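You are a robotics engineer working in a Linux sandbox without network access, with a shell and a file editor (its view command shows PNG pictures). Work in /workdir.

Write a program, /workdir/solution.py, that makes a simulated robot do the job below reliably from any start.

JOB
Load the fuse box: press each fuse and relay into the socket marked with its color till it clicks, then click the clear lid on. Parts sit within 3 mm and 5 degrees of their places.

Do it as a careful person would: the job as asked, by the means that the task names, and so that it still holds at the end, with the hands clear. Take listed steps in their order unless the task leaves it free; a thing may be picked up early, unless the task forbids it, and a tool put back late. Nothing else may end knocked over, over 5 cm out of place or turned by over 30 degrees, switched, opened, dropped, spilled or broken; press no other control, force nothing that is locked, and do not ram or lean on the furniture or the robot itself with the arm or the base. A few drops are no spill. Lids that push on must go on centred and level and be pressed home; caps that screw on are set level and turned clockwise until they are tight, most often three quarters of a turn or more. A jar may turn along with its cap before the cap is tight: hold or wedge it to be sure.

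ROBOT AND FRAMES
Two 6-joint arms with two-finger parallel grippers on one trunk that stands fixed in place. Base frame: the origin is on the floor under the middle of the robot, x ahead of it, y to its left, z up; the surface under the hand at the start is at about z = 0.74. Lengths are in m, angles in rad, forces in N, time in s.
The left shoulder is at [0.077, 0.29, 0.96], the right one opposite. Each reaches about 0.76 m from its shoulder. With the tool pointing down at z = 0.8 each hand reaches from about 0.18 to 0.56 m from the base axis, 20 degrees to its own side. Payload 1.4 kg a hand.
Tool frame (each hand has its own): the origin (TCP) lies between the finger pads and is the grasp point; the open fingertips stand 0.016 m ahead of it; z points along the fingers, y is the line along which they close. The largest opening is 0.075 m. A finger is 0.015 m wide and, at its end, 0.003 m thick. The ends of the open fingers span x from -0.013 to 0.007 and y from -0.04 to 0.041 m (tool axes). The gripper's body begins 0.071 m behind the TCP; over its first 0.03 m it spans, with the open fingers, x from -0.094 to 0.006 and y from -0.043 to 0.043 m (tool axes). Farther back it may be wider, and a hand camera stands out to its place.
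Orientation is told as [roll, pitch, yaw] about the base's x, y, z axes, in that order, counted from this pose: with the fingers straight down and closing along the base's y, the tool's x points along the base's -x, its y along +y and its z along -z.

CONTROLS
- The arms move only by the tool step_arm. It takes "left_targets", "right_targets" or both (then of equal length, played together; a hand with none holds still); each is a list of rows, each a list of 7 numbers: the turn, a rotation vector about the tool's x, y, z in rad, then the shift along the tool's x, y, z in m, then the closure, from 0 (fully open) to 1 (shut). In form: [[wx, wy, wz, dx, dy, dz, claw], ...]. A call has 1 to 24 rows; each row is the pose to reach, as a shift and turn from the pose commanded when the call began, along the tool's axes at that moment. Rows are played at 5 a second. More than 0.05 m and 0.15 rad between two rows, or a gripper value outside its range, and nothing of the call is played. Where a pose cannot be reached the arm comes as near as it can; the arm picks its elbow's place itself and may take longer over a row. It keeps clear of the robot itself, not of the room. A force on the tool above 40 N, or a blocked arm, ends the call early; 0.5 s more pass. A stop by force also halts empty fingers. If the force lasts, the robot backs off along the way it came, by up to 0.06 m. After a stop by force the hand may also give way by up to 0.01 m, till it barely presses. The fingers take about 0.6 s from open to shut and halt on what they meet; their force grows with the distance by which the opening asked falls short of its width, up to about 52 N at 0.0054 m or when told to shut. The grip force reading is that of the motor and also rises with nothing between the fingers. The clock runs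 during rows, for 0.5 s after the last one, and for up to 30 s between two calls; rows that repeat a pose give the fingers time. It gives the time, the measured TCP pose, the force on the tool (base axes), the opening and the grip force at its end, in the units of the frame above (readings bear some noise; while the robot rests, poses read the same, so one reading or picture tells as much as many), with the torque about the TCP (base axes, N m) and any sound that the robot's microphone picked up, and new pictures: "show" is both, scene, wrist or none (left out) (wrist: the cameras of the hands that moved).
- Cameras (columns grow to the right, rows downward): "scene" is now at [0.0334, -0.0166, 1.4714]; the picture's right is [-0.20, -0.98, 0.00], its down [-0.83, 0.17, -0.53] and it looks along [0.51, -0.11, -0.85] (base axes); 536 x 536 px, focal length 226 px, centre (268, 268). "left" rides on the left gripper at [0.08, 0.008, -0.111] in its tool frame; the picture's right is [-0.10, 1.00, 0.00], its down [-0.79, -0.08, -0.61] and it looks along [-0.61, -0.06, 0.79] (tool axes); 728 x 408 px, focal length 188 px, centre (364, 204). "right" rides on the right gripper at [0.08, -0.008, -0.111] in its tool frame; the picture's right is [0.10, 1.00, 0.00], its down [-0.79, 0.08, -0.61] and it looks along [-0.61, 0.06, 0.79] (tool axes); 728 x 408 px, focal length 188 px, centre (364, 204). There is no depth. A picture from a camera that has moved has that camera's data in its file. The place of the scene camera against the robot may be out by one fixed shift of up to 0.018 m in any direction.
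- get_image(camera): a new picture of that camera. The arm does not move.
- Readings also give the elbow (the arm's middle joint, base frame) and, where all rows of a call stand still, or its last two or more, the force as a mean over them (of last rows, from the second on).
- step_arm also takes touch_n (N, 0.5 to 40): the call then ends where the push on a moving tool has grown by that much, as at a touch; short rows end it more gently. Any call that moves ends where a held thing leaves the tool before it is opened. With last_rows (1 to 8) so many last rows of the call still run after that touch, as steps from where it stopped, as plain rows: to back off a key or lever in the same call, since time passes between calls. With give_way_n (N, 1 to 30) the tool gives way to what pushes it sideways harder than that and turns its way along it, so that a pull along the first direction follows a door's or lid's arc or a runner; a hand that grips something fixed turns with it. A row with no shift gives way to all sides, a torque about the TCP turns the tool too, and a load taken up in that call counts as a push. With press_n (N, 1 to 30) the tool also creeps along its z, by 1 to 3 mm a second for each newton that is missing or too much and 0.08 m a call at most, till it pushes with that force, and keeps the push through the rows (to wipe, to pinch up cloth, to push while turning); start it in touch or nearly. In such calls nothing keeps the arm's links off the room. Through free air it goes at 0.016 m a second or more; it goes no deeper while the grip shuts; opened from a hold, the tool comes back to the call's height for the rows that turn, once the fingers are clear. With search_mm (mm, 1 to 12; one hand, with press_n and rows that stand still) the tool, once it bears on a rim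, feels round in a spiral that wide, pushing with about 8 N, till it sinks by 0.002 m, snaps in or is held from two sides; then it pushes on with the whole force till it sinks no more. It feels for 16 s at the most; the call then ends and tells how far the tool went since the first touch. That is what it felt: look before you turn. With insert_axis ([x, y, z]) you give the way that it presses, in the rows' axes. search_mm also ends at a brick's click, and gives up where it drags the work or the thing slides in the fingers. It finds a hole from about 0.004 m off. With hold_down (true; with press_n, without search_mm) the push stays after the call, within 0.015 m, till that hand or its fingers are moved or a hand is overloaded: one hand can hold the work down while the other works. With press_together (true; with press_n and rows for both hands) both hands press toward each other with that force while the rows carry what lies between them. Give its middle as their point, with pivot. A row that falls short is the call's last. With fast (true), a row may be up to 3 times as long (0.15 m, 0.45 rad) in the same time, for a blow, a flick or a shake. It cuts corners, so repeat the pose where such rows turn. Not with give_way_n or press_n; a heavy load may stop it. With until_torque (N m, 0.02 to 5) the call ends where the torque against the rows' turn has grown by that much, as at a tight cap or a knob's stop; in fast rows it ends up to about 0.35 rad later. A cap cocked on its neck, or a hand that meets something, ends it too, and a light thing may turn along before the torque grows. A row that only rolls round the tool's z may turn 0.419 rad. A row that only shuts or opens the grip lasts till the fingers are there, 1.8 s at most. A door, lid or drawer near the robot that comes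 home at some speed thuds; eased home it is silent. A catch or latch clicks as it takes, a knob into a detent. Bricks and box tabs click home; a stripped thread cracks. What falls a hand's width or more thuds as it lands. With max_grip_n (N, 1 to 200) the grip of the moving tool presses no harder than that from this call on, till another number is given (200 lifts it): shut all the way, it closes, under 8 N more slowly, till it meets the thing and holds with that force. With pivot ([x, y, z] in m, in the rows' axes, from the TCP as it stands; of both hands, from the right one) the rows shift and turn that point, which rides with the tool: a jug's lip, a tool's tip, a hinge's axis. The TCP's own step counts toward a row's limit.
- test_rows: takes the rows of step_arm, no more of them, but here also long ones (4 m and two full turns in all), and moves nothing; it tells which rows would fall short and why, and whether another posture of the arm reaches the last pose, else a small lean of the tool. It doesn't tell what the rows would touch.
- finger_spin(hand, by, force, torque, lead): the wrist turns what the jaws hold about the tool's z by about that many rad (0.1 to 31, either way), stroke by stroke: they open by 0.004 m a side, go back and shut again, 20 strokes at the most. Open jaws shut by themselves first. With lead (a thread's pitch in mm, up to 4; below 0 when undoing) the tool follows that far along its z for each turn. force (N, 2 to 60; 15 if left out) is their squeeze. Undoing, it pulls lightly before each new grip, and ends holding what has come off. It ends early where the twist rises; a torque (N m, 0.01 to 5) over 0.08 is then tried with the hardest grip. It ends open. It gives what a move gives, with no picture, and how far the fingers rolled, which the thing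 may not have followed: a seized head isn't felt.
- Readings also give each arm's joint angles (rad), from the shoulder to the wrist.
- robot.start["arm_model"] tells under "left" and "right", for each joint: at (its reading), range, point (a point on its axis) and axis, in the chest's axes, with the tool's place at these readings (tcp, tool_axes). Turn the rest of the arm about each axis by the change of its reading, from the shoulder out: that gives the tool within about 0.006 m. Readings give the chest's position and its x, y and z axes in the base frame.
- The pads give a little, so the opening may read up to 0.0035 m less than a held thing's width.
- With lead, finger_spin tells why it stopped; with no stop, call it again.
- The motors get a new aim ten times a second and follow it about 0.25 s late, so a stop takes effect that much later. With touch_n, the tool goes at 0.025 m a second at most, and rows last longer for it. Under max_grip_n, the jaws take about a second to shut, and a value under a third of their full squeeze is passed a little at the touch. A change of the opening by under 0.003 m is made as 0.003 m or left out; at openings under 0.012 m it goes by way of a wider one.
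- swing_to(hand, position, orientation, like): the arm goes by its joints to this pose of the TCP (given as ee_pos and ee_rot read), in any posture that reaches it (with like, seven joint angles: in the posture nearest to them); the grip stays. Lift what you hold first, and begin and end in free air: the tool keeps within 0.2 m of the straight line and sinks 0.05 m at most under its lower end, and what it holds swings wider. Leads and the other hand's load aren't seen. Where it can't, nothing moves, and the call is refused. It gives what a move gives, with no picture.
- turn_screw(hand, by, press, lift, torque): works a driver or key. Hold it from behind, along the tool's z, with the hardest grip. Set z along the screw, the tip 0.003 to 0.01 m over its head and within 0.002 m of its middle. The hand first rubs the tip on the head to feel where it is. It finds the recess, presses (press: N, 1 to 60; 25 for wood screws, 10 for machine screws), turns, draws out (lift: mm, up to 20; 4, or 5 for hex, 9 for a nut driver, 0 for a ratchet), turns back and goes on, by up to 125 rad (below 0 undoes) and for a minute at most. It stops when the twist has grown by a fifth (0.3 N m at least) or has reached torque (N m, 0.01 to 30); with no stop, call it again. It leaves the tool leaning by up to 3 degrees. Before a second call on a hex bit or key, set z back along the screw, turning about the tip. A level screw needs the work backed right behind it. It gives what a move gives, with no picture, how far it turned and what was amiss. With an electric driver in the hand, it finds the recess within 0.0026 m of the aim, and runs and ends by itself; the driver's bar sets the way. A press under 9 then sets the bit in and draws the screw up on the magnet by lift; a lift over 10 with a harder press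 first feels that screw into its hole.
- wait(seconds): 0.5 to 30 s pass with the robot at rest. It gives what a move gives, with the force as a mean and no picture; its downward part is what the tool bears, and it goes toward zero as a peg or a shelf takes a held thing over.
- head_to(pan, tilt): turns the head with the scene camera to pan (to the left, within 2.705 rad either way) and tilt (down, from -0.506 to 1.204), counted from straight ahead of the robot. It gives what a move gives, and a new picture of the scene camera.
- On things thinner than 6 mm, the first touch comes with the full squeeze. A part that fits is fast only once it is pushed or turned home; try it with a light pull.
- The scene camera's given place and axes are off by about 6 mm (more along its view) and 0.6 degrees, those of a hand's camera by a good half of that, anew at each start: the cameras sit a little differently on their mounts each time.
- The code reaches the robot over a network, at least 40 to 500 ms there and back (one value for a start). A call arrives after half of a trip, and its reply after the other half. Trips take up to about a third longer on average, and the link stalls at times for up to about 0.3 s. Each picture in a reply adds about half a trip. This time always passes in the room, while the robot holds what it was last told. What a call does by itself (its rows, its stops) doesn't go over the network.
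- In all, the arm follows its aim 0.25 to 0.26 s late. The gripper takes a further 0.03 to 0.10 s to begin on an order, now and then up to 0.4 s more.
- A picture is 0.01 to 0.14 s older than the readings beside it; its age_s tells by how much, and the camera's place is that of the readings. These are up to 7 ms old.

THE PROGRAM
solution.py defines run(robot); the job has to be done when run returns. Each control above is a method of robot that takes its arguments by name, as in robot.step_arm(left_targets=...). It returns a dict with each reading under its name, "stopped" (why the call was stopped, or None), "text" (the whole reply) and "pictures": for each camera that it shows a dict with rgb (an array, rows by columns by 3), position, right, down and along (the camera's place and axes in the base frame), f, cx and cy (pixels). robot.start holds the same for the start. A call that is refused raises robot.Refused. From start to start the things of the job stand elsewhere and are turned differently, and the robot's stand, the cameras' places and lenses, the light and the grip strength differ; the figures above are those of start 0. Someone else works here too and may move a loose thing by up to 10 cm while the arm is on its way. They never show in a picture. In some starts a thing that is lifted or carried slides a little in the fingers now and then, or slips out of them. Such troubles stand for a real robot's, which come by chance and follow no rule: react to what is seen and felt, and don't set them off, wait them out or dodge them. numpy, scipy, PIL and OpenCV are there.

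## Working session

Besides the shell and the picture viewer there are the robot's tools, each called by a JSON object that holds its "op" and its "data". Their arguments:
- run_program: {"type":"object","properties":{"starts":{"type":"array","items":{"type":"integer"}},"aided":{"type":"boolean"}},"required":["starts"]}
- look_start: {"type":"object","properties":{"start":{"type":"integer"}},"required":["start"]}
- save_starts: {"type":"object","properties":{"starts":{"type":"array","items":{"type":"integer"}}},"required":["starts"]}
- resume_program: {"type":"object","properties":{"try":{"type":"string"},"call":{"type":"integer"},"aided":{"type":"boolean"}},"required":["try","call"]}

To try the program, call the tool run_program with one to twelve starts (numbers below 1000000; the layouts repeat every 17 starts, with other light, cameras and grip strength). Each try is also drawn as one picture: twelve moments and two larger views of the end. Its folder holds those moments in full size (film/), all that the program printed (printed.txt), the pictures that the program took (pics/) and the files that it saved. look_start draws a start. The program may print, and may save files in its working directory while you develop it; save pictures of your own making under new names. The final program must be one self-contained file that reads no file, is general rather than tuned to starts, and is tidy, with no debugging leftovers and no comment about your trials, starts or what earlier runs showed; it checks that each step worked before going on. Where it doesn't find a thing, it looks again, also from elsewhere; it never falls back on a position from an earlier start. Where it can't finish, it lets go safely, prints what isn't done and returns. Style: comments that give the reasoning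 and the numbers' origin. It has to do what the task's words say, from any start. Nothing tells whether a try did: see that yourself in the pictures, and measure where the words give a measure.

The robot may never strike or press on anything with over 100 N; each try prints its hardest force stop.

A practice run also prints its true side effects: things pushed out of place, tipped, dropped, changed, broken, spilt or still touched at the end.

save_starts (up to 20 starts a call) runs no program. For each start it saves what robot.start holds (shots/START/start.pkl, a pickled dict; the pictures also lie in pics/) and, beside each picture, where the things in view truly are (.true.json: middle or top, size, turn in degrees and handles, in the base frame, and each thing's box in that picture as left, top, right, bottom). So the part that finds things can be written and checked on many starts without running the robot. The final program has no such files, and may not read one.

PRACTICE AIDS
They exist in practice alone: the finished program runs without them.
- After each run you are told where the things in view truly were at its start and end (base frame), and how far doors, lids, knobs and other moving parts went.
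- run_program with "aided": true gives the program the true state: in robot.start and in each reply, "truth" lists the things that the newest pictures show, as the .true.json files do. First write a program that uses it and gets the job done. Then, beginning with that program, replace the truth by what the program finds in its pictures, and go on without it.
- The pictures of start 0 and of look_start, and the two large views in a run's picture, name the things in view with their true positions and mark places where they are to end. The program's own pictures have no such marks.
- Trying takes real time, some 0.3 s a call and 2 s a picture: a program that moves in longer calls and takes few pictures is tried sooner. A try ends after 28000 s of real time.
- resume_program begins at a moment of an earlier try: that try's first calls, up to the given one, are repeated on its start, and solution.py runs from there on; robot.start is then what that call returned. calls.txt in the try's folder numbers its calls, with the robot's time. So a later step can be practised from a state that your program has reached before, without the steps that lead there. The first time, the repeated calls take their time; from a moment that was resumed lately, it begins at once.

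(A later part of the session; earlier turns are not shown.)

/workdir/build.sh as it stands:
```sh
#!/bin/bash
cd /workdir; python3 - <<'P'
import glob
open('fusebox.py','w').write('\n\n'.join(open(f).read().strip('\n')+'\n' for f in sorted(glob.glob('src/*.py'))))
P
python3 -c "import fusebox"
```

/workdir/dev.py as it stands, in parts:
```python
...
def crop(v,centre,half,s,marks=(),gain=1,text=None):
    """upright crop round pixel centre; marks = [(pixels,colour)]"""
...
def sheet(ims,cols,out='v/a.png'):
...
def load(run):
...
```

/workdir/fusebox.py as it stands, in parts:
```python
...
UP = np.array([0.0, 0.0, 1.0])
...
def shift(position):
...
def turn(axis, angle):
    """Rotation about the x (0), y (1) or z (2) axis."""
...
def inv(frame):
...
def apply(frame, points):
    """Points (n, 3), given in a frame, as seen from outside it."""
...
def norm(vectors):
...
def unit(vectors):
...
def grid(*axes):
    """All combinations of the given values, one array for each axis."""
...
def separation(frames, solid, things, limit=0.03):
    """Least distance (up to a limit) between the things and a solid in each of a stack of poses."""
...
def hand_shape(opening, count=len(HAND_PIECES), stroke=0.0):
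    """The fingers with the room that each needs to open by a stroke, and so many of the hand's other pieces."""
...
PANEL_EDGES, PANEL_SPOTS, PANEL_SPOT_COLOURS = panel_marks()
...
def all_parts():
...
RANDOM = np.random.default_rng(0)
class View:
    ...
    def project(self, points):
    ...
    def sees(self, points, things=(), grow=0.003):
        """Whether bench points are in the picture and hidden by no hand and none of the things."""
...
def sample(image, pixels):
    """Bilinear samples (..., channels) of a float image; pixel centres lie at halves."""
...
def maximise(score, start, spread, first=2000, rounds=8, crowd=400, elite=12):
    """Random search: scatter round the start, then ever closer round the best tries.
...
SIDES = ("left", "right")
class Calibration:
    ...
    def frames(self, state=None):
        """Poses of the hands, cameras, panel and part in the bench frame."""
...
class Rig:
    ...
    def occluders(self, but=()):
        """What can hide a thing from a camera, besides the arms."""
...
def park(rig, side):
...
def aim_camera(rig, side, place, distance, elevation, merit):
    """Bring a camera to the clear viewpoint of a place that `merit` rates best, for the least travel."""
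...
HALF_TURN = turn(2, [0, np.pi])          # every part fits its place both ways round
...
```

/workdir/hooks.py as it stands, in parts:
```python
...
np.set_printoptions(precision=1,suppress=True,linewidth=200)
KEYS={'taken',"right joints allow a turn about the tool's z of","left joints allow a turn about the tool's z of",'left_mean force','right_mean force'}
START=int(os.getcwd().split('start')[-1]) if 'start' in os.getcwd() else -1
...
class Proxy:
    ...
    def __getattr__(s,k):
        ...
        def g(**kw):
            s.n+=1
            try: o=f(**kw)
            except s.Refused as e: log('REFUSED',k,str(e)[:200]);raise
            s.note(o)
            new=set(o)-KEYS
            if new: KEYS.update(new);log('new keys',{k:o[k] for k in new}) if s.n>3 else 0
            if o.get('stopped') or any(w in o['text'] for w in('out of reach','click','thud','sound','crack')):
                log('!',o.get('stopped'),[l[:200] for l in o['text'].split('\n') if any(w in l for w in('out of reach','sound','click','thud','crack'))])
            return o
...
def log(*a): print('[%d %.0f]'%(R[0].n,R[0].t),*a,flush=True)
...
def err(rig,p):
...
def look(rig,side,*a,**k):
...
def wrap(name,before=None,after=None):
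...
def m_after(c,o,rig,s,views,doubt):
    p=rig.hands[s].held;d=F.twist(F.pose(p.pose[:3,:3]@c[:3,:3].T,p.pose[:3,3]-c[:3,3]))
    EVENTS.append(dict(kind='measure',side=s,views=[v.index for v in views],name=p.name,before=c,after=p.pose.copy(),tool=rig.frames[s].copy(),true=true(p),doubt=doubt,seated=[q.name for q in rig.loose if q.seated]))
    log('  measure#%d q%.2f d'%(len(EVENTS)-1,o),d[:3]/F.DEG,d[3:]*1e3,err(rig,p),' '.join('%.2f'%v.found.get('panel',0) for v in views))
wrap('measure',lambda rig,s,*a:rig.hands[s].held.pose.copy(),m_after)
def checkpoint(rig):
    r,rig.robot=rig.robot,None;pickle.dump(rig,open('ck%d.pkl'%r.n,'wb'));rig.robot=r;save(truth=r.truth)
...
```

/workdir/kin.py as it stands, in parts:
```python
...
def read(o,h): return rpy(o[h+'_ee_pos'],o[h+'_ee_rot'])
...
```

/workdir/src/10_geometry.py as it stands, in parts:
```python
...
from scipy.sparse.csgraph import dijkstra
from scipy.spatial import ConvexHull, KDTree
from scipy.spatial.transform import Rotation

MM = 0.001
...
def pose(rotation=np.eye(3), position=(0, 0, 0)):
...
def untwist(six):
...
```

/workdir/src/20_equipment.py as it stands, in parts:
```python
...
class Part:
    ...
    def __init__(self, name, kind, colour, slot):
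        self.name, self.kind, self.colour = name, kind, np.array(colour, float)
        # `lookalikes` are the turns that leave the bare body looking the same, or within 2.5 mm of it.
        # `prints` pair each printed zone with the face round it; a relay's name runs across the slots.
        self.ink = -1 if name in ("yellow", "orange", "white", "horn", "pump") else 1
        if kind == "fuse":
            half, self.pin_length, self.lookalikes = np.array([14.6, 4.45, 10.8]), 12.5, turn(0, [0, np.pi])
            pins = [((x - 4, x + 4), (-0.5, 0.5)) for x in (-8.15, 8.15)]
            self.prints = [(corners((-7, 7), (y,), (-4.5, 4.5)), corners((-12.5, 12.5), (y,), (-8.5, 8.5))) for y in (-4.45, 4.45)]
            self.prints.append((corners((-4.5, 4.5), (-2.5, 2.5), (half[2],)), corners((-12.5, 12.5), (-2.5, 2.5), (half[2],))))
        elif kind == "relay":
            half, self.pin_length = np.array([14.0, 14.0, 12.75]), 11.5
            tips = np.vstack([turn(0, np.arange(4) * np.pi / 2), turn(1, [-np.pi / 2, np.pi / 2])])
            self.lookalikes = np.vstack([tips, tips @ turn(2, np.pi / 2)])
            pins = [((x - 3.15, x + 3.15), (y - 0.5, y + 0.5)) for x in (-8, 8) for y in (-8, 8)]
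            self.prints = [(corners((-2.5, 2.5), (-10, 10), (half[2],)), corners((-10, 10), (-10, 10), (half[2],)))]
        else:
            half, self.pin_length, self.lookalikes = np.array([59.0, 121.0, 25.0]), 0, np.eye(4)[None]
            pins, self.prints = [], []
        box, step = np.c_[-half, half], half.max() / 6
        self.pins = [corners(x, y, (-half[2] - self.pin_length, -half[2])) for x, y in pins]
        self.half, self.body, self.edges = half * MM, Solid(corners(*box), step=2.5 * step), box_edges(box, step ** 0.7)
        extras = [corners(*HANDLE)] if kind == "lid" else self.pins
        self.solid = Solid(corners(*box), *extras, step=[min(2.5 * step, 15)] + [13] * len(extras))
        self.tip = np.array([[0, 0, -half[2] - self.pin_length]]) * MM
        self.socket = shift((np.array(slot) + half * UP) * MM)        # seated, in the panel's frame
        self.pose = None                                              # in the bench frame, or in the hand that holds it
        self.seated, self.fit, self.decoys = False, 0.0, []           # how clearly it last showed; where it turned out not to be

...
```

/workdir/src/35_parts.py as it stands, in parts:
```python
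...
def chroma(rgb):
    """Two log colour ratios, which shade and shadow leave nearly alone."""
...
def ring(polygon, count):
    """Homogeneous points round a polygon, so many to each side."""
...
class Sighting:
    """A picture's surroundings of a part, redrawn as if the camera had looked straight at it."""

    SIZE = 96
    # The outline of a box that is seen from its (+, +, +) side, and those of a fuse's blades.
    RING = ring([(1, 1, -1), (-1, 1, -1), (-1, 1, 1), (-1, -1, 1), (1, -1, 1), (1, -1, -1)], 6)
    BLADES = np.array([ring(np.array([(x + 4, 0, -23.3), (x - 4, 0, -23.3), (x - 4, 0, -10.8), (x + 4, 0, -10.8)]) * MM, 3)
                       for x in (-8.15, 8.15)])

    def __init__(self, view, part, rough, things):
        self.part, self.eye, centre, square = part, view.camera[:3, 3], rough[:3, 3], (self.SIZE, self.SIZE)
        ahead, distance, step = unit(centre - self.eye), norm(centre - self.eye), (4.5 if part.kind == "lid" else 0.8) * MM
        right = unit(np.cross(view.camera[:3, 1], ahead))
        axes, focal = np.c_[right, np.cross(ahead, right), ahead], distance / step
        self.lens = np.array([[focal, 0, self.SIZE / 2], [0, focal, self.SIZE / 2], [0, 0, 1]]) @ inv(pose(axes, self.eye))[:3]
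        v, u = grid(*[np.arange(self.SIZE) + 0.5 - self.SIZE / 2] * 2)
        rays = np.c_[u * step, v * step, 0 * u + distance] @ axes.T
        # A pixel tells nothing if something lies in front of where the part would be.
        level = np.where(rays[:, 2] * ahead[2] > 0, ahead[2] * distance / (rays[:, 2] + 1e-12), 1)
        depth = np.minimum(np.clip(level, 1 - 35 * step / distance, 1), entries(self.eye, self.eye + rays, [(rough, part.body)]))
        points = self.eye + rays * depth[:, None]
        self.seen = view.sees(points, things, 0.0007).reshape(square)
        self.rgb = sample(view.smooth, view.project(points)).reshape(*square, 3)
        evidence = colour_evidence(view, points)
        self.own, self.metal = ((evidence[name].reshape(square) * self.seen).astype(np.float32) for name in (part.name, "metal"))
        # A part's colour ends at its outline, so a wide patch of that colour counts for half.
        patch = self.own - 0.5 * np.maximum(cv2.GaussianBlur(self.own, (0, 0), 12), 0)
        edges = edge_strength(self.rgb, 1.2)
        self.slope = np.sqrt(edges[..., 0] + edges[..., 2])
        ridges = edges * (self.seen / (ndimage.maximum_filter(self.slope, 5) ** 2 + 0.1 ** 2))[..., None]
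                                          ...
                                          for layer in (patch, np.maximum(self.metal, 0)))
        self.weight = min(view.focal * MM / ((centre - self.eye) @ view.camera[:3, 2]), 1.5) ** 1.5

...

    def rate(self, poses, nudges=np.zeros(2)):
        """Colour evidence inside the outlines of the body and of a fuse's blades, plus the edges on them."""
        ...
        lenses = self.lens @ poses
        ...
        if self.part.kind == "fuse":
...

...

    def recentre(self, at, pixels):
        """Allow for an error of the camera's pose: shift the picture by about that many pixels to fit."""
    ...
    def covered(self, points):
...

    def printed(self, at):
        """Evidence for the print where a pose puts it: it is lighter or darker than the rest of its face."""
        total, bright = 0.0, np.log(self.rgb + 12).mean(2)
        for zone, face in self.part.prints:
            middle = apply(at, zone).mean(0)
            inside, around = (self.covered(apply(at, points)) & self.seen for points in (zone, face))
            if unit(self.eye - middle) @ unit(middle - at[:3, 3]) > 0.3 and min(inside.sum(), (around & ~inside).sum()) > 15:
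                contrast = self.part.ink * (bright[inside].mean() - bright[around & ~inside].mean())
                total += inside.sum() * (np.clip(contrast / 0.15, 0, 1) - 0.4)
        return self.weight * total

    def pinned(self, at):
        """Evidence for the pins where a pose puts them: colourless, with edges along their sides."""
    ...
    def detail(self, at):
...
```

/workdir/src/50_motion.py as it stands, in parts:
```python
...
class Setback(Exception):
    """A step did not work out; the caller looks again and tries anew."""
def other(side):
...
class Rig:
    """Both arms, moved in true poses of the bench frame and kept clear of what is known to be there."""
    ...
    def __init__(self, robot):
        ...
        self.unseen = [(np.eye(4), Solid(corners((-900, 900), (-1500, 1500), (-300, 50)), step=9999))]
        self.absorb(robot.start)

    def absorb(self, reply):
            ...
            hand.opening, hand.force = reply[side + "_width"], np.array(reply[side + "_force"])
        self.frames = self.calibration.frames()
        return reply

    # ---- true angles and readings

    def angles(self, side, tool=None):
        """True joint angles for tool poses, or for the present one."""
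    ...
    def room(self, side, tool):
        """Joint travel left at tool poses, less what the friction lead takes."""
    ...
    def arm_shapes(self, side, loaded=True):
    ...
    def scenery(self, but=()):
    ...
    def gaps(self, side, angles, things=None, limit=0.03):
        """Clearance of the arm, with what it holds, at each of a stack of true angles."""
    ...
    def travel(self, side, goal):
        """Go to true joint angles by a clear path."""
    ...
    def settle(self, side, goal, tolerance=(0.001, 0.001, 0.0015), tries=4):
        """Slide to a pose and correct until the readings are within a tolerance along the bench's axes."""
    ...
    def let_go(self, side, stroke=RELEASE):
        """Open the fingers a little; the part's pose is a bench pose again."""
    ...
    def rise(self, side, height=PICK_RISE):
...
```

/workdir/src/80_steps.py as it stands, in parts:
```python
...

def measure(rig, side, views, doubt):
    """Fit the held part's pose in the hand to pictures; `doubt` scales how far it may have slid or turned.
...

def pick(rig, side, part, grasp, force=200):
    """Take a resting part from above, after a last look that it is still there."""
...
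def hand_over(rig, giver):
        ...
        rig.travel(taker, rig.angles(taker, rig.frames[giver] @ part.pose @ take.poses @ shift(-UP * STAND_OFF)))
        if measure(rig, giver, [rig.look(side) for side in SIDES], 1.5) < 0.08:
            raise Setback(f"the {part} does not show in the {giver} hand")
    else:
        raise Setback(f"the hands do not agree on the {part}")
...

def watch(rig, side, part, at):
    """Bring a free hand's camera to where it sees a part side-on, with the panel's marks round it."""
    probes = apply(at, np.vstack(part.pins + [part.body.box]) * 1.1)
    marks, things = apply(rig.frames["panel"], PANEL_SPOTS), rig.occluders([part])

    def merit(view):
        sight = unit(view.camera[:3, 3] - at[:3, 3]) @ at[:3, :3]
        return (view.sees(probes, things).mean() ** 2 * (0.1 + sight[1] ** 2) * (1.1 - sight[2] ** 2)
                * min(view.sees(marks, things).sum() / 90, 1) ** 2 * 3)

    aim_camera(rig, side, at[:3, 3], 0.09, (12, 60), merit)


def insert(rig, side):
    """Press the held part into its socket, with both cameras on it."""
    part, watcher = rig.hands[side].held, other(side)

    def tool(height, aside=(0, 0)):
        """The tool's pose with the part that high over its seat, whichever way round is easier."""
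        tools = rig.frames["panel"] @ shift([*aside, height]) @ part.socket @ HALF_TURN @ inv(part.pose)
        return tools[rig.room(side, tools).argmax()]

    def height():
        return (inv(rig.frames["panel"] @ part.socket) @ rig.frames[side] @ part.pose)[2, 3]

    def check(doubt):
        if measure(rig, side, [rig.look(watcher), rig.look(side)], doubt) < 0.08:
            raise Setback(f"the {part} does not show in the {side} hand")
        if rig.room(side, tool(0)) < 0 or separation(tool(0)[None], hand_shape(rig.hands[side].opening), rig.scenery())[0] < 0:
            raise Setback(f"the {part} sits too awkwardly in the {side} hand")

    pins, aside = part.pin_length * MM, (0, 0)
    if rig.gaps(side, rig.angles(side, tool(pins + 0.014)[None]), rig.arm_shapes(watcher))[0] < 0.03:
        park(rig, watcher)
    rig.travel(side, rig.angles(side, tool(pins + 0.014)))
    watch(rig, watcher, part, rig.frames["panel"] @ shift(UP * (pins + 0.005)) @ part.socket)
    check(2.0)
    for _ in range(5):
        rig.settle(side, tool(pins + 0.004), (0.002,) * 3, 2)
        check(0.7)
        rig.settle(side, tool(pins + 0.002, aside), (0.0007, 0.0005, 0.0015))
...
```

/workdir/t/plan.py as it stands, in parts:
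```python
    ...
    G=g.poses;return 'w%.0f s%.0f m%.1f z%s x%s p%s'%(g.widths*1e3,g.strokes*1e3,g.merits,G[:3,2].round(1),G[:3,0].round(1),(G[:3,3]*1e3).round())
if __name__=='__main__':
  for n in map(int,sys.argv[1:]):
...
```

```bash
cd /workdir && head -12 runs/017_start1/printed.txt; head -22 runs/017_start7/printed.txt
cat > t/me.py <<'P'
# show measure events: run dir, event numbers
from dev import *
def ov(v,at,p,s=5,half=32,gain=1.3,lines=True):
    c=v.project(at[None,:3,3])[0];half=half*max(.6,min(2,.13/np.linalg.norm(v.camera[:3,3]-at[:3,3])));s=150/half
    im=cv2.resize(crop(v,c,half,s,gain=gain),(300,300))
    def px(P): return ((c+half-v.project(P))*s-.5)
    if lines:
      for b,col in [(p.body.box,(255,255,255))]+[(q,(255,255,0)) for q in p.pins]:
        cv2.polylines(im,[cv2.convexHull((16*px(F.apply(at,b))).astype(np.int32))],True,col,1,cv2.LINE_AA,4)
    return im
if __name__=='__main__':
    L=load(glob.glob('runs/%s*'%sys.argv[1])[0]);V=L['views'];P={p.name:p for p in F.all_parts()};ims=[]
    for k in map(int,sys.argv[2:]):
        e=L['events'][k];p=P[e['name']]
        for i in e['views']:
            ims+=[ov(V[i],e['tool']@e['after'],p,lines=l) for l in(False,True)];cv2.putText(ims[-2],'#%d %s'%(k,V[i].side),(2,14),0,.5,(255,255,0),1)
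    sheet(ims,4)
P
./py t/me.py 017_start1 5 6 7 8 && cp v/a.png v/b.png && ./py t/me.py 017_start7 8 9 10 11
```

```text
[41 92] survey []
[46 111] INSPECT white fuse v16-17 q1.16 at[-139.  197.  -51.] e[-0.2 -1.2  0.5] tilt 90/90
[46 111]  pick left w29 s8 m2.7 y[-1.  0.  0.] z[-0. -1. -0.] p[ 0. 12. -3.] ()
[53 121]  picked w28.1 at[-141.  198.  -19.] e[-0.4 -1.9  0.7] tilt 90/90
[60 139]   measure#0 q0.77 d [-1.  -0.3  0.6] [ 3.   0.3 -0.9] at[-186.  264.   61.] e[0.7 0.5 1.6] tilt 47/47 0.94 0.00
[66 148]  passed w8.2 [ 5.  0. 14.] [-0.5 -0.  -0.9] at[-186.  264.   61.] e[0.2 0.8 2.1] tilt 47/47
[72 164]   measure#1 q0.58 d [ 0.4 -3.1 -0.2] [-0.8 -0.1  0.3] at[-20. -68.  27.] e[ 1.  -0.7  0. ] tilt 2/0 0.95 0.93
[75 167]   measure#2 q0.49 d [0.1 0.3 1.1] [-0.1 -0.1  0.2] at[-19. -68.  20.] e[ 1.3 -0.3 -0.4] tilt 1/3 0.95 0.92
[84 177]   measure#3 q0.50 d [0.  0.1 0.3] [ 0.7 -0.1  1. ] at[-17. -68.  19.] e[ 0.8 -0.7 -1.2] tilt 0/2 0.94 0.92
[91 187] new keys {'heard': 'snap'}
[95 190]   measure#4 q0.27 d [-0.5  4.1  1.1] [ 1.  -0.   0.8] at[-18. -68.   3.] e[ 0.4  0.1 -2.4] tilt 4/2 0.94 0.90
[97 194]  SEATED white fuse at[-17. -68.   5.] e[ 0.8  0.4 -0.4] tilt 0/1
[41 95] survey []
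[45 117] INSPECT red fuse v15-16 q1.11 at[-130.  121.  -49.] e[0.9 0.8 1.6] tilt 95/90
[45 117]  drag right [-33.9  -4.3   0. ] at[-130.  121.  -49.] e[0.9 0.8 1.6] tilt 95/90
[54 140]  dragged at[-159.  118.  -49.] e[-6.2 -0.6  1.6] tilt 95/90
[59 153] INSPECT red fuse v18-19 q1.11 at[-152.  119.  -51.] e[ 0.6 -0.1  0.5] tilt 90/90
[59 153]  pick left w29 s8 m2.8 y[ 1. -0.  0.] z[-0.  -0.9  0.3] p[ 0. 14. -8.] ()
[66 166]  picked w28.0 at[-154.  120.  -20.] e[1.  0.  1.1] tilt 90/91
[72 178]   measure#0 q0.65 d [ 0.4  4.5 -0.5] [ 0.7  0.6 -1. ] at[-79. 115. 108.] e[0.6 1.  1. ] tilt 85/84 0.71 0.93
[78 188]  passed w8.1 [ 6.  0. 14.] [-0.3 -0.  -0.9] at[-79. 115. 108.] e[1.3 1.4 0.6] tilt 86/85
[84 206]   measure#1 q0.70 d [-1.3 -1.3  0.4] [-0.3  0.1 -1.5] at[-18.  14.  32.] e[ 0.3 -0.4  0.1] tilt 2/1 0.80 0.96
[88 210]   measure#2 q0.69 d [ 0.1 -2.   0.8] [-0.2 -0.1 -0.2] at[-16.  14.  20.] e[0.3 0.5 1. ] tilt 2/2 0.83 0.96
[98 222]   measure#3 q0.70 d [ 0.   2.5 -0.2] [ 0.7 -0.1  0.7] at[-17.  13.  18.] e[0.1 0.4 0.3] tilt 2/4 0.84 0.97
[105 233] new keys {'heard': 'snap'}
[109 235]   measure#4 q0.67 d [-0.3 -1.2  0.3] [-0.1 -0.4  0.5] at[-17.  13.   4.] e[-0.1 -0.7 -0.5] tilt 1/2 0.84 0.94
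[111 239]  SEATED red fuse at[-17.  13.   5.] e[ 0.6  0.4 -0.4] tilt 0/1
[118 253] INSPECT brown fuse v31-33 q0.22 at[ 10. 238. -21.] e[-0.   0.  -0.5] tilt 0/0
[118 253]  pick right w9 s8 m4.5 y[0. 1. 0.] z[ 0.5  0.  -0.9] p[-5.  0. 15.] ()
[128 275]  picked w8.1 at[  9. 236.   7.] e[ 1.3 -0.1 -0.2] tilt 1/1
[132 283]   measure#5 q0.30 d [-1.2 -0.3 -0. ] [-1.3 -0.2 -0.6] at[-17. -41.  29.] e[1.8 0.1 0.3] tilt 1/1 0.82 0.93
[136 286]   measure#6 q0.29 d [-1.1  0.  -0. ] [ 0.8 -0.  -0.3] at[-21. -41.  18.] e[ 0.5  0.2 -0.2] tilt 1/2 0.82 0.92
[147 299]   measure#7 q0.34 d [-0.8  6.1 -1. ] [-0.2  0.8 -0.3] at[-18. -39.   5.] e[-0.3  0.6 -0.1] tilt 6/2 0.84 0.90
[149 304]  SEATED brown fuse at[-17. -41.   5.] e[ 0.6  0.3 -0.4] tilt 0/0
```

View /workdir/v/b.png

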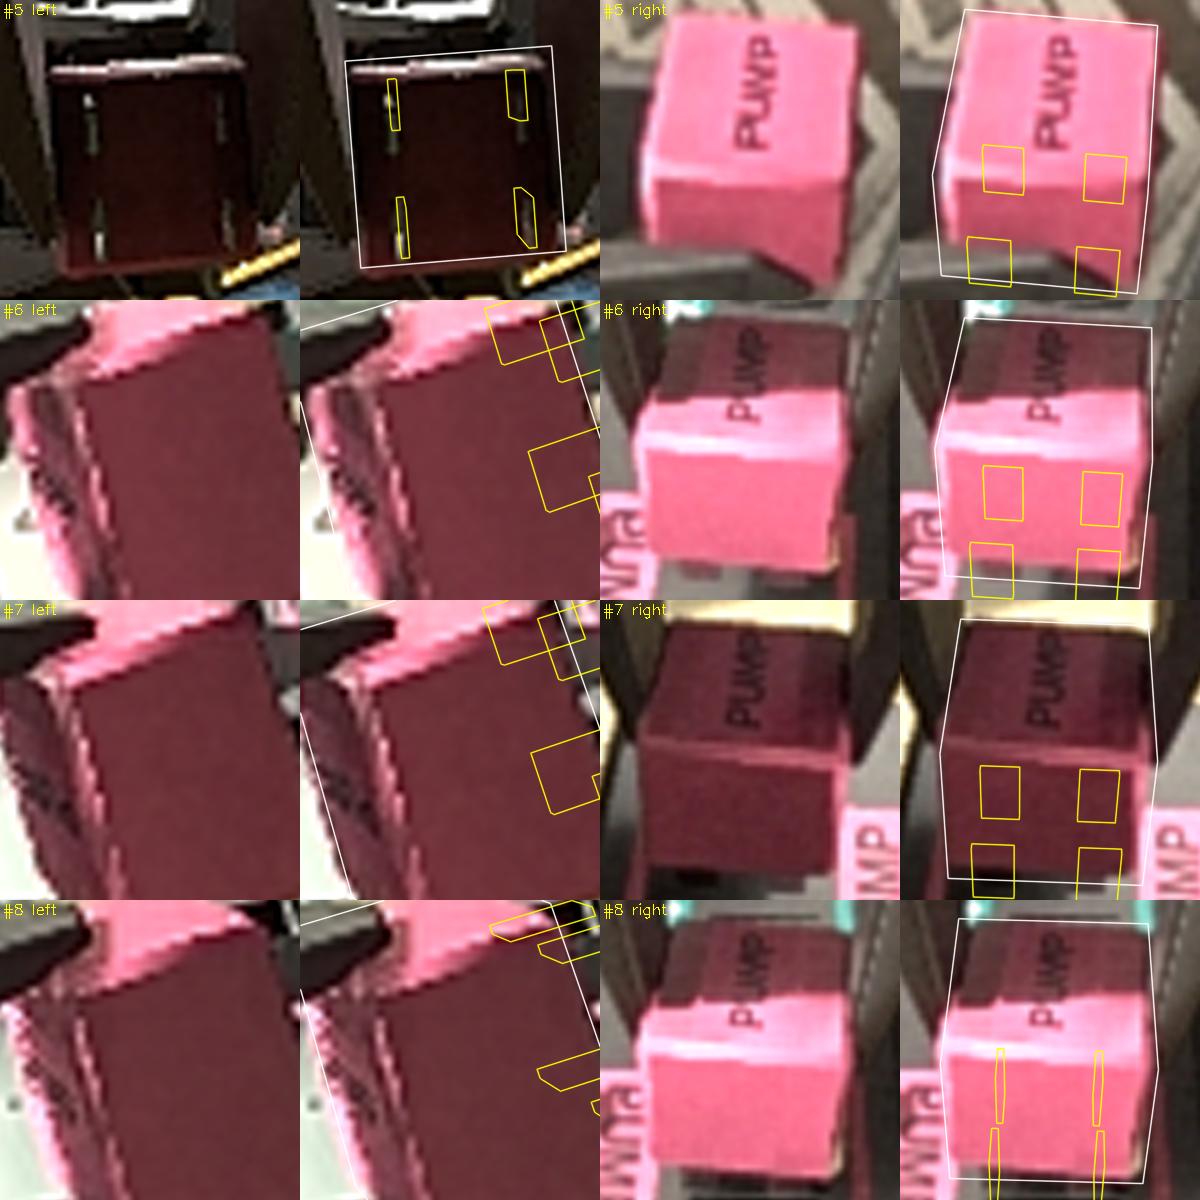

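View /workdir/v/a.png

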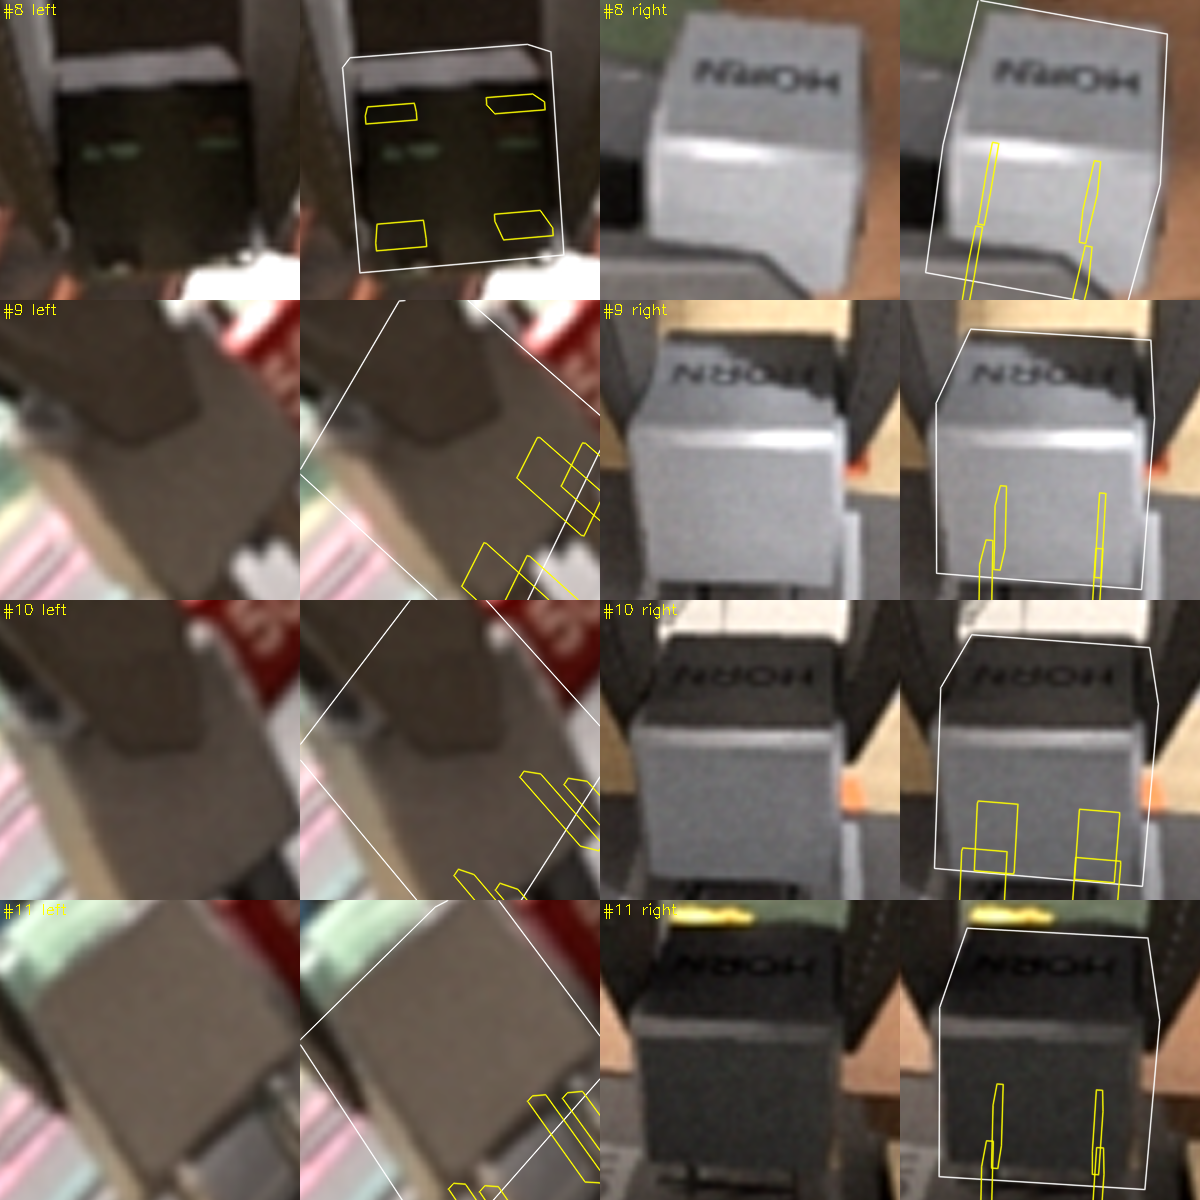

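```bash
cd /workdir && cat > t/me.py <<'P'
# show measure events: run dir, event numbers
from dev import *
def rect(v,c,half=.036,N=300,gamma=.7):
    eye=v.camera[:3,3];ah=F.unit(c-eye);d=F.norm(c-eye);up=F.UP if abs(ah[2])<.95 else np.array([1.,0,0]);r=F.unit(np.cross(ah,up));dn=np.cross(ah,r)
    b,a=F.grid(*[(np.arange(N)+.5-N/2)/N*2*half]*2);P=c+a[:,None]*r+b[:,None]*dn;u=(v.project(P)-.5).astype(np.float32).reshape(N,N,2)
    im=cv2.remap(v.rgb,u,None,cv2.INTER_CUBIC);im=(255*(im/255.)**gamma).astype(np.uint8)
    def px(Q): q=(Q-eye)@np.c_[r,dn,ah];return q[:,:2]/q[:,2:]*d/half*N/2+N/2-.5
    return im,px
def ov(v,at,p,lines=True,**k):
    im,px=rect(v,F.apply(at,np.array([[0,0,-.005]]))[0],**k)
    if lines:
      for b,col in [(p.body.box,(255,255,255))]+[(q,(255,255,0)) for q in p.pins]:
        cv2.polylines(im,[cv2.convexHull((16*px(F.apply(at,b))).astype(np.int32))],True,col,1,cv2.LINE_AA,4)
    return im
if __name__=='__main__':
    P={p.name:p for p in F.all_parts()};ims=[]
    for k in sys.argv[1:]:
        if '_' in k: L=load(glob.glob('runs/%s'%k)[0]);V=L['views'];continue
        e=L['events'][int(k)];p=P[e['name']]
        for i in e['views']:
            ims+=[ov(V[i],e['tool']@e['after'],p,lines=l) for l in(False,True)];cv2.putText(ims[-2],'#%s %s'%(k,V[i].side),(2,14),0,.5,(255,255,0),1)
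    sheet(ims,4)
P
./py t/me.py 017_start1 7 10 017_start7 9 12 && echo ok
```

```text
ok
```

View /workdir/v/a.png

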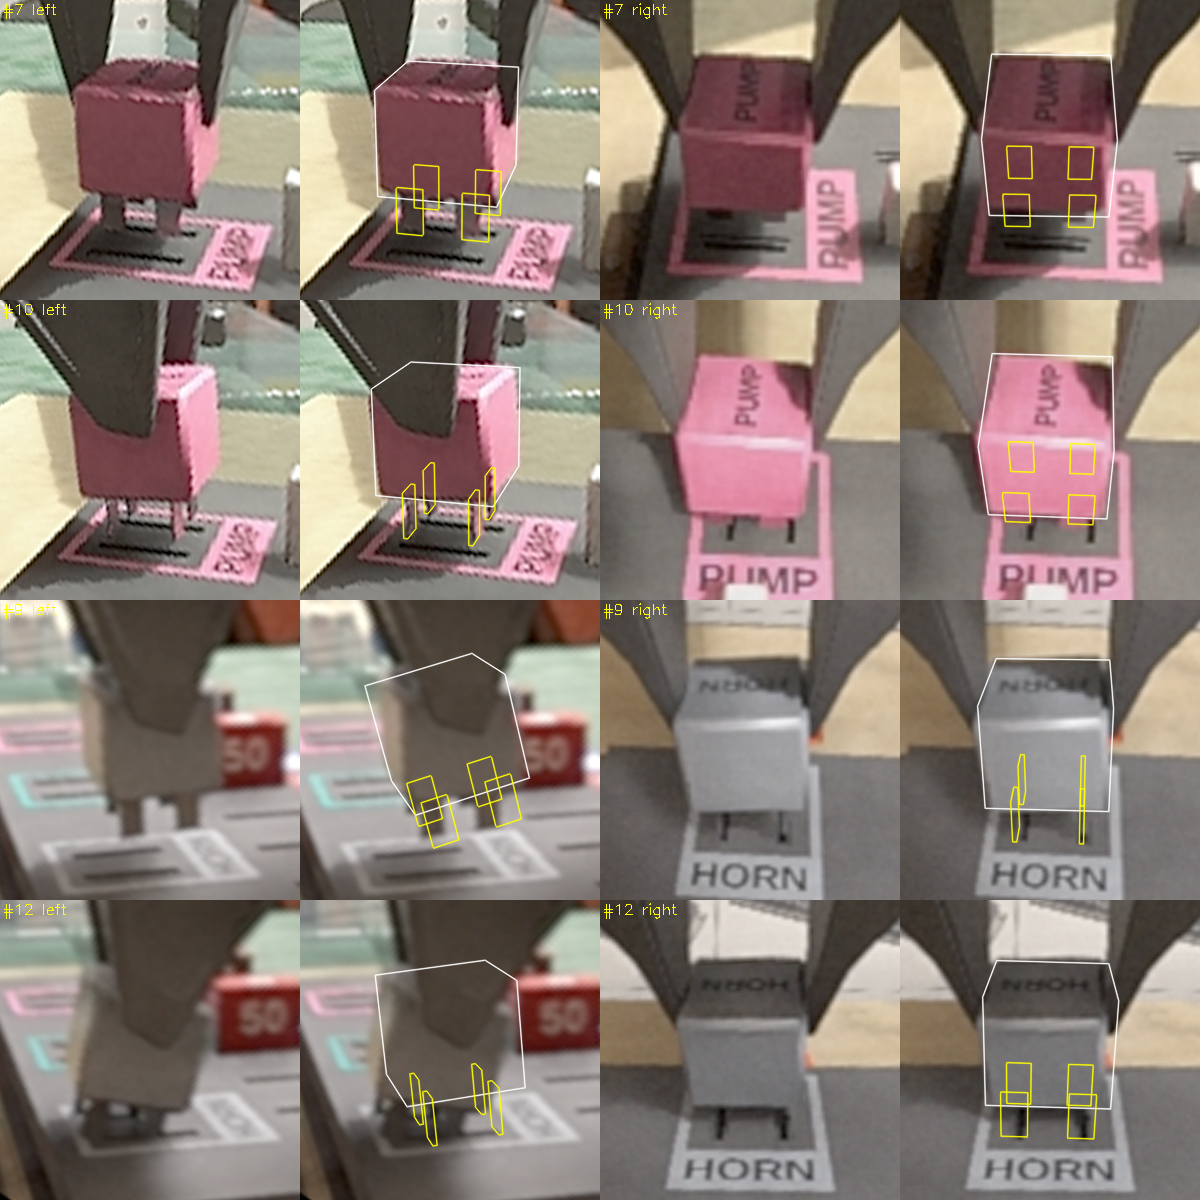

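```bash
cd /workdir && python3 - <<'P'
s=open('src/35_parts.py').read()
s=s.replace('''    # The outline of a box that is seen from its (+, +, +) side, and those of a fuse's blades.
    RING = ring([(1, 1, -1), (-1, 1, -1), (-1, 1, 1), (-1, -1, 1), (1, -1, 1), (1, -1, -1)], 6)
    BLADES = np.array([ring(np.array([(x + 4, 0, -23.3), (x - 4, 0, -23.3), (x - 4, 0, -10.8), (x + 4, 0, -10.8)]) * MM, 3)
                       for x in (-8.15, 8.15)])
''','''    # The outline of a box that is seen from its (+, +, +) side.
    RING = ring([(1, 1, -1), (-1, 1, -1), (-1, 1, 1), (-1, -1, 1), (1, -1, 1), (1, -1, -1)], 6)
''')
s=s.replace('''        self.weight = min(view.focal''','''        self.step, self.blades = step, np.array([ring((pin[[4, 0, 1, 5]] + pin[[6, 2, 3, 7]]) / 2, 3) for pin in part.pins])
        self.weight = min(view.focal''')
old=s[s.index('    def rate(self'):s.index('    def recentre(')]
new='''    def rate(self, poses, nudges=np.zeros(2), blades=False):
        """Colour evidence inside the outlines of the body and the blades, plus the edges on them.

        A relay's blades count only if asked for, as they would tie the fit to one of its lookalikes.
        """
        signs = np.where(np.einsum("nji,nj->ni", poses[:, :3, :3], self.eye - poses[:, :3, 3]) < 0, -1, 1)
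        lenses, part = self.lens @ poses, self.part
        core = lenses * np.c_[signs * (part.half - part.rounding), np.ones(len(poses))][:, None]
        total = self.enclosed(self.layers, core, self.RING[None], -signs.prod(1), nudges, part.rounding / self.step)
        if part.kind == "fuse" or blades:
            total = total + 0.5 * self.enclosed(self.blade_layers, lenses, self.blades, -signs[:, 1], nudges, 0)
        return self.weight * total

    @staticmethod
    def enclosed(layers, lenses, rings, sense, nudges, margin):
        """The first layer holds running sums, so a walk round a ring sums what is inside (Green's theorem)."""
        spots = (lenses.reshape(-1, 4) @ rings.reshape(-1, 4).T).reshape(len(lenses), 3, len(rings), -1).astype(np.float32)
        spots, sense = np.moveaxis(spots[:, :2] / spots[:, 2:], 1, -1), sense[:, None, None]
        if margin:
            along = unit(np.roll(spots, -1, 2) - spots)
            before = np.roll(along, 1, 2)
            mitre = (along + before) / np.maximum(1 + (along * before).sum(-1, keepdims=True), 1)
            spots = spots + margin * sense[..., None] * mitre[..., ::-1] * [1, -1]
        step = np.roll(spots, -1, 2) - spots
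        values, (du, dv) = sample(layers, spots + step / 2 + nudges[..., None, None, :]), np.moveaxis(step, -1, 0)
        ridge = (values[..., 1] * dv * dv - values[..., 2] * du * dv + values[..., 3] * du * du) / (np.hypot(du, dv) + 1e-6)
        return (4 * ridge + sense * values[..., 0] * dv).sum((1, 2))

    def learn(self, poses):
        """Go by the colours that this very picture has inside and outside the outlines at some likely poses.

        In a hand's shade a part takes on the tint of its surroundings, so its known colour says little.
        """
        inside = np.mean([self.covered(box) for box in apply(poses, self.part.body.box)], 0)
        traits = np.dstack([chroma(self.rgb) / 0.06, np.log(self.rgb.mean(2) + 12) / 0.1, *np.indices(inside.shape) / 12])
        known = self.seen & (np.indices(inside.shape) % 3 == 0).all(0)
        likes = []
        for zone in (inside > 0.93, inside < 0.03):
            apart = cdist(traits.reshape(-1, 5), traits[known & zone], "sqeuclidean")
            likes.append(((1 + apart / 6) ** -4).sum(1).reshape(inside.shape))
        evidence = self.seen * (likes[0] - likes[1]) / (likes[0] + likes[1] + 0.2)
        evidence = 0.6 * evidence + 0.4 * self.own * (self.part.name != "horn")
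        self.layers[..., 0] = np.cumsum(evidence, 1) - evidence / 2

'''
s=s.replace(old,new)
open('src/35_parts.py','w').write(s)
s=open('src/10_geometry.py').read()
s=s.replace("from scipy.spatial import ConvexHull, KDTree\n","from scipy.spatial import ConvexHull\nfrom scipy.spatial.distance import cdist\n")
open('src/10_geometry.py','w').write(s)
s=open('src/20_equipment.py').read()
s=s.replace('''        box, step = np.c_[-half, half], half.max() / 6
''','''        box, step, self.rounding = np.c_[-half, half], half.max() / 6, {"fuse": 1.0, "relay": 2.0, "lid": 0.0}[kind] * MM
''')
open('src/20_equipment.py','w').write(s)
s=open('src/80_steps.py').read()
old=s[s.index('def measure('):s.index('def pick(')]
new='''def fit_held(part, tool, views, things, doubt):
    """A held part's pose in the hand as pictures show it, and the sightings of it.

    The pads leave it free only to slide along them and to turn between them; `doubt` scales how far.
    """
    sigma, steps, start = np.array([0.015, 0.06 * doubt, 0.015, 0.002 * doubt, 0.0007, 0.002 * doubt]), np.zeros(6), part.pose

    def placed(tries):
        moved = untwist(tries * sigma)
        return pose(moved[..., :3, :3] @ start[:3, :3], start[:3, 3] + moved[..., :3, 3])

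    for width in (1.0, 0.5, 0.5 / doubt):
        seen = [Sighting(view, part, tool @ placed(steps), things) for view in views]
        for one in seen:
            one.learn(tool @ placed(steps + width * RANDOM.normal(size=(40, 6))))
        steps, _ = maximise(lambda tries: sum(one.rate(tool @ placed(tries), blades=True) for one in seen) - 12 * (tries ** 2).sum(1),
                            steps, 1.5 * width * np.eye(6), first=800, rounds=7, crowd=120)
    return placed(steps), seen


def measure(rig, side, views, doubt):
    part = rig.hands[side].held
    part.pose, seen = fit_held(part, rig.frames[side], views, rig.occluders([part]), doubt)
    return seen


'''
s=s.replace(old,new)
open('src/80_steps.py','w').write(s)
P
grep -n KDTree src/*; ./build.sh
cat > t/mev.py <<'P'
# re-run in-hand fits on logged events
from me import *
import time
P={p.name:p for p in F.all_parts()};ims=[];E=[]
for r in sys.argv[1:]:
  for d in sorted(glob.glob('runs/'+r)):
    L=load(d);V=L['views']
    for k,e in enumerate(L['events']):
        if e['kind']!='measure' or e['true'] is None or P[e['name']].kind=='lid': continue
        if '017' in d and ((d.endswith('start1') and k in(8,9,10,11)) or (d.endswith('start7') and k>9)): continue
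        p=P[e['name']];vs=[V[i] for i in e['views']];p.pose=e['before'];t=e['true']
        things=[(np.eye(4),F.FIXTURES)]+[(a,P[n].solid) for n,a in vs[0].parts.items() if n!=p.name and a is not None]
        t0=time.time();at,seen=F.fit_held(p,e['tool'],vs,things,e['doubt']);at=e['tool']@at
        def er(at): return np.r_[(F.apply(at,np.array([[0,0,-p.pin_length/2e3]]))[0]-t['c'])*1e3,np.degrees(np.arccos(min(1,at[2,2])))-t['tilt']]
        a,b=er(e['tool']@e['after']),er(at);E.append((p.kind,t['tilt']<25,a,b))
        if F.norm(b[:3])>1.8 or abs(b[3])>3:
            print(d[5:],k,p.name,'old',a,'new',b,'%.1fs'%(time.time()-t0))
            ims+=[ov(v,at,p,N=200) for v in vs];cv2.putText(ims[-2],'%s #%d'%(d[5:],k),(2,14),0,.4,(255,255,0),1)
np.set_printoptions(precision=2)
for kind in('fuse','relay'):
  for up in (True,False):
    X=np.array([np.r_[a,b] for k,u,a,b in E if k==kind and u==up])
    if len(X): print(kind,'socket' if up else 'pass',len(X),'mean',X.mean(0),'sd',X.std(0))
if ims: sheet(ims[:30],6)
P
./py t/mev.py '017*'
```

```text
017_start1 5 pump old [-0.7  0.5  0.6  0.4] new [-1.  -2.   0.9 -0.3] 1.3s
017_start1 7 pump old [ 1.5  0.6 -1.4 -1. ] new [ 1.3  1.  -0.9 -0.6] 1.0s
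017_start7 9 horn old [ 0.9 -0.2 -0.4  8.6] new [ 1.3 -0.  -0.4 -5.1] 1.1s
fuse socket 14 mean [ 0.41 -0.08 -0.34  0.07  0.31 -0.02 -0.58 -0.31] sd [0.66 0.43 0.79 1.76 0.76 0.37 0.46 0.89]
fuse pass 2 mean [0.62 0.76 1.29 0.88 0.63 0.5  1.2  0.45] sd [0.04 0.23 0.27 0.6  0.09 0.24 0.47 0.09]
relay socket 3 mean [ 1.25 -0.73 -0.57  3.35  1.22  0.12 -0.58 -2.  ] sd [0.25 1.38 0.6  3.96 0.05 0.63 0.21 2.18]
relay pass 2 mean [ 0.15  1.22  0.9   2.21  0.1  -1.28  0.83 -1.01] sd [0.87 0.72 0.3  1.84 1.13 0.73 0.09 0.67]
```

```bash
cd /workdir && python3 - <<'P'
s=open('src/35_parts.py').read()
old=s[s.index('    def printed('):s.index('    def pinned(')]
new='''    def printed(self, at):
        """Evidence for the print where a pose puts it: small marks, lighter or darker than the rest of their face."""
        total, bright = 0.0, self.part.ink * np.log(self.rgb + 12).mean(2)
        ink = bright - ndimage.grey_opening(bright, 9)       # shadows are wider than 9 pixels, so they drop out
        for zone, face in self.part.prints:
            middle = apply(at, zone).mean(0)
            inside, around = (self.covered(apply(at, points)) & self.seen for points in (zone, face))
            if unit(self.eye - middle) @ unit(middle - at[:3, 3]) > 0.3 and min(inside.sum(), (around & ~inside).sum()) > 15:
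                total += inside.sum() * (np.clip((ink[inside].mean() - ink[around & ~inside].mean()) / 0.12, 0, 1) - 0.4)
        return self.weight * total

'''
s=s.replace(old,new)
open('src/35_parts.py','w').write(s)

s=open('src/50_motion.py').read()
s=s.replace('''        self.frames = self.calibration.frames()
        return reply
''','''        self.frames = self.calibration.frames()
        self.clicked |= any(sound in str(reply.get("heard")) for sound in ("snap", "click"))
        return reply
''')
s=s.replace('''        self.absorb(robot.start)
''','''        self.clicked = False
        self.absorb(robot.start)
''')
open('src/50_motion.py','w').write(s)

s=open('src/80_steps.py').read()
s=s.replace('''def pick(''','''def reorient(part, tool, seen):
    """Correct which way round a held part is. Only clear signs overrule what the close looks told."""
    options = part.pose @ part.lookalikes
    scores = np.array([sum(one.detail(tool @ option) + 2 * one.printed(tool @ option) for one in seen) for option in options])
    part.pose = options[(scores - np.where(part.lookalikes[:, 2, 2] > 0.5, 30 * (np.abs(part.lookalikes[:, 0, 0]) < 0.5), 600)).argmax()]


def pick(''',1)
s=s.replace('''        if measure(rig, giver, [rig.look(side) for side in SIDES], 1.5) < 0.08:
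            raise Setback(f"the {part} does not show in the {giver} hand")
''','''        seen = measure(rig, giver, [rig.look(side) for side in SIDES], 1.5)
        reorient(part, rig.frames[giver], seen)
''')
old=s[s.index('def watch('):]
new='''def watch(rig, side, part, at):
    """Bring a free hand's camera to where it sees the other's part side-on, with the panel's marks round it."""
    probes = apply(at, np.vstack(part.pins + [part.body.box]) * 1.1)
    marks, things = apply(rig.frames["panel"], PANEL_SPOTS), rig.occluders([part])

    def merit(view):
        sight = unit(view.camera[:3, 3] - at[:3, 3])
        return (view.sees(probes, things).mean() ** 2 * (0.1 + (sight @ rig.frames[other(side)][:3, 1]) ** 2) * (1.1 - sight[2] ** 2)
                * min(view.sees(marks, things).sum() / 90, 1) ** 2 * 3)

    aim_camera(rig, side, at[:3, 3], 0.09, (12, 60), merit)


def insert(rig, side):
    """Press the held part into its socket, with both cameras on it."""
    part, watcher = rig.hands[side].held, other(side)
    socket = (part.socket @ HALF_TURN)[rig.room(side, rig.frames["panel"] @ part.socket @ HALF_TURN @ inv(part.pose)).argmax()]

    def tool(height, aside=(0, 0)):
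        """The tool's pose with the part that high over its seat."""
        return rig.frames["panel"] @ shift([*aside, height]) @ socket @ inv(part.pose)

    def height():
        return (inv(rig.frames["panel"] @ socket) @ rig.frames[side] @ part.pose)[2, 3]

    def check(doubt):
        measure(rig, side, [rig.look(watcher), rig.look(side)], doubt)
        if rig.room(side, tool(0)) < -0.02 or separation(tool(0)[None], hand_shape(rig.hands[side].opening), rig.scenery())[0] < -0.001:
            raise Setback(f"the {part} sits too awkwardly in the {side} hand")

    pins, aside = part.pin_length * MM, (0, 0)
    if rig.gaps(side, rig.angles(side, tool(pins + 0.014)[None]), rig.arm_shapes(watcher))[0] < 0.03:
        park(rig, watcher)
    rig.travel(side, rig.angles(side, tool(pins + 0.014)))
    watch(rig, watcher, part, rig.frames["panel"] @ shift(UP * (pins + 0.005)) @ socket)
    check(2.0)
    for _ in range(5):
        rig.settle(side, tool(pins + 0.005), (0.002,) * 3, 2)
        check(1.0)
        rig.settle(side, tool(pins + 0.002, aside), (0.0007, 0.0005, 0.0015))
        rig.slide(side, tool(pins - 0.006, aside), 0.08, 1.5)
        if height() < pins - 0.003:
            break
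        # The pins stand on the rim. Pictures that misled once may do so again, so the next try goes a little aside.
        rig.rise(side, 0.007)
        aside = RANDOM.normal(size=2) * 0.001
    else:
        raise Setback(f"the {part} does not find its socket")
    rig.clicked = False
    for force in np.arange(6, 37, 5):
        if not rig.slide(side, tool(0), 0.3, force) or rig.clicked:
            break
    rig.slide(side, tool(0), 0.3)
    measure(rig, side, [rig.look(watcher), rig.look(side)], 1.0)
    if height() > (0.004 if rig.clicked else 0.001):
        raise Setback(f"the {part} does not click home")
    rig.let_go(side)
    part.pose, part.seated = rig.frames["panel"] @ part.socket, True
    rig.rise(side)
'''
s=s.replace(old,new)
open('src/80_steps.py','w').write(s)
s=open('hooks.py').read()
s=s.replace("'  measure#%d q%.2f d'%(len(EVENTS)-1,o)","'  measure#%d d'%(len(EVENTS)-1)")
s=s.replace("for w in('out of reach','click','thud','sound','crack'))","for w in('out of reach','heard'))").replace("for w in('out of reach','sound','click','thud','crack'))]","for w in('out of reach','heard'))]").replace("KEYS={'taken',","KEYS={'taken','heard',")
s=s.replace("def checkpoint(","""wrap('reorient',lambda p,*a:p.pose.copy(),lambda c,o,p,tool,seen:log('  reorient',(F.inv(c)@p.pose)[:3,[0,2]].T.ravel().round().astype(int),[[int(sum(s.printed(tool@c@k) for s in seen)),int(sum(s.pinned(tool@c@k).sum() for s in seen))] for k in (np.eye(4),F.turn(2,np.pi/2),F.turn(0,np.pi))]) if p.kind=='relay' or not np.allclose(c,p.pose) else 0)
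_slide=F.Rig.slide
def slide(rig,side,goal,pace=.4,push=0.):
    o=_slide(rig,side,goal,pace,push);p=rig.hands[side].held
    if push and p and (push<2 or rig.clicked or push>30): log('   push %.0f'%push,err(rig,p),rig.hands[side].force)
    return o
F.Rig.slide=slide
def checkpoint(""")
open('hooks.py','w').write(s)
P
./build.sh; (./py t/cl.py 3 17 19 21 > /tmp/a.txt 2>&1 & ./py t/cl.py 3 25 30 33 > /tmp/b.txt 2>&1; wait); cat /tmp/a.txt /tmp/b.txt
```

```text
17 yel q1.15 m659 e1 t0 | gre q1.14 m999 e1 t0 | ora q0.86 m852 e2 t0 | red q1.14 m994 e1 t0 | blu q1.05 m999 e1 t0 | bro q0.27 m999 e0 t0 | whi q0.45 m883 e415 t-11*** | pur q1.28 m999 e1 t0 | hor q0.77 m736 e2 t0 | fan q0.71 m846 e2 t0 | pum q0.39 m812 e2 t0 | cle q0.58 m999 e6 t0***
19 yel q1.27 m999 e0 t0 | gre q0.93 m999 e0 t0 | ora q1.02 m726 e1 t0 | red q1.14 m403 e1 t-1 | blu q1.15 m437 e1 t0 | bro q0.36 m999 e0 t0 | whi q1.20 m999 e1 t0 | pur q1.30 m999 e2 t1 | hor q0.77 m864 e2 t0 | fan q0.46 m531 e1 t0 | pum q0.46 m318 e2 t0 | cle q0.30 m999 e77 t-6***
21 yel q1.07 m999 e0 t0 | gre q1.03 m837 e1 t0 | ora q0.40 m830 e1 t0 | red q0.95 m929 e1 t0 | blu q1.15 m847 e1 t0 | bro q1.00 m880 e1 t0 | whi q1.26 m999 e1 t0 | pur q1.16 m999 e0 t0 | hor q0.64 m660 e2 t0 | fan q0.74 m620 e2 t4 | pum q0.44 m509 e2 t0 | cle q0.65 m999 e7 t0***
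25 yel q1.21 m438 e2 t0 | gre q1.09 m999 e1 t0 | ora q1.12 m708 e2 t0 | red q1.05 m999 e0 t0 | blu q1.10 m687 e1 t0 | bro q0.76 m999 e2 t0 | whi q1.33 m999 e2 t0 | pur q1.28 m999 e3 t3 | hor q0.75 m646 e1 t0 | fan q0.43 m845 e1 t0 | pum q0.39 m141 e7 t-89*** | cle q0.44 m999 e15 t23***
30 yel q1.21 m999 e0 t0 | gre q1.00 m755 e1 t-1 | ora q1.20 m620 e1 t0 | red NONE | blu q1.22 m999 e2 t3 | bro q0.77 m927 e2 t0 | whi q1.24 m999 e1 t0 | pur q1.09 m999 e0 t0 | hor q0.58 m912 e2 t0 | fan q0.37 m624 e0 t0 | pum q0.75 m749 e2 t-2 | cle q0.60 m999 e9 t8***
33 yel q1.22 m510 e1 t0 | gre q0.69 m999 e1 t0 | ora q1.05 m999 e2 t0 | red q0.45 m999 e1 t0 | blu q0.77 m999 e1 t0 | bro q0.78 m999 e2 t0 | whi q1.22 m999 e1 t0 | pur q1.16 m583 e1 t0 | hor q0.73 m705 e2 t0 | fan q0.59 m765 e2 t0 | pum q0.65 m999 e0 t0 | cle q0.48 m999 e12 t2***
```

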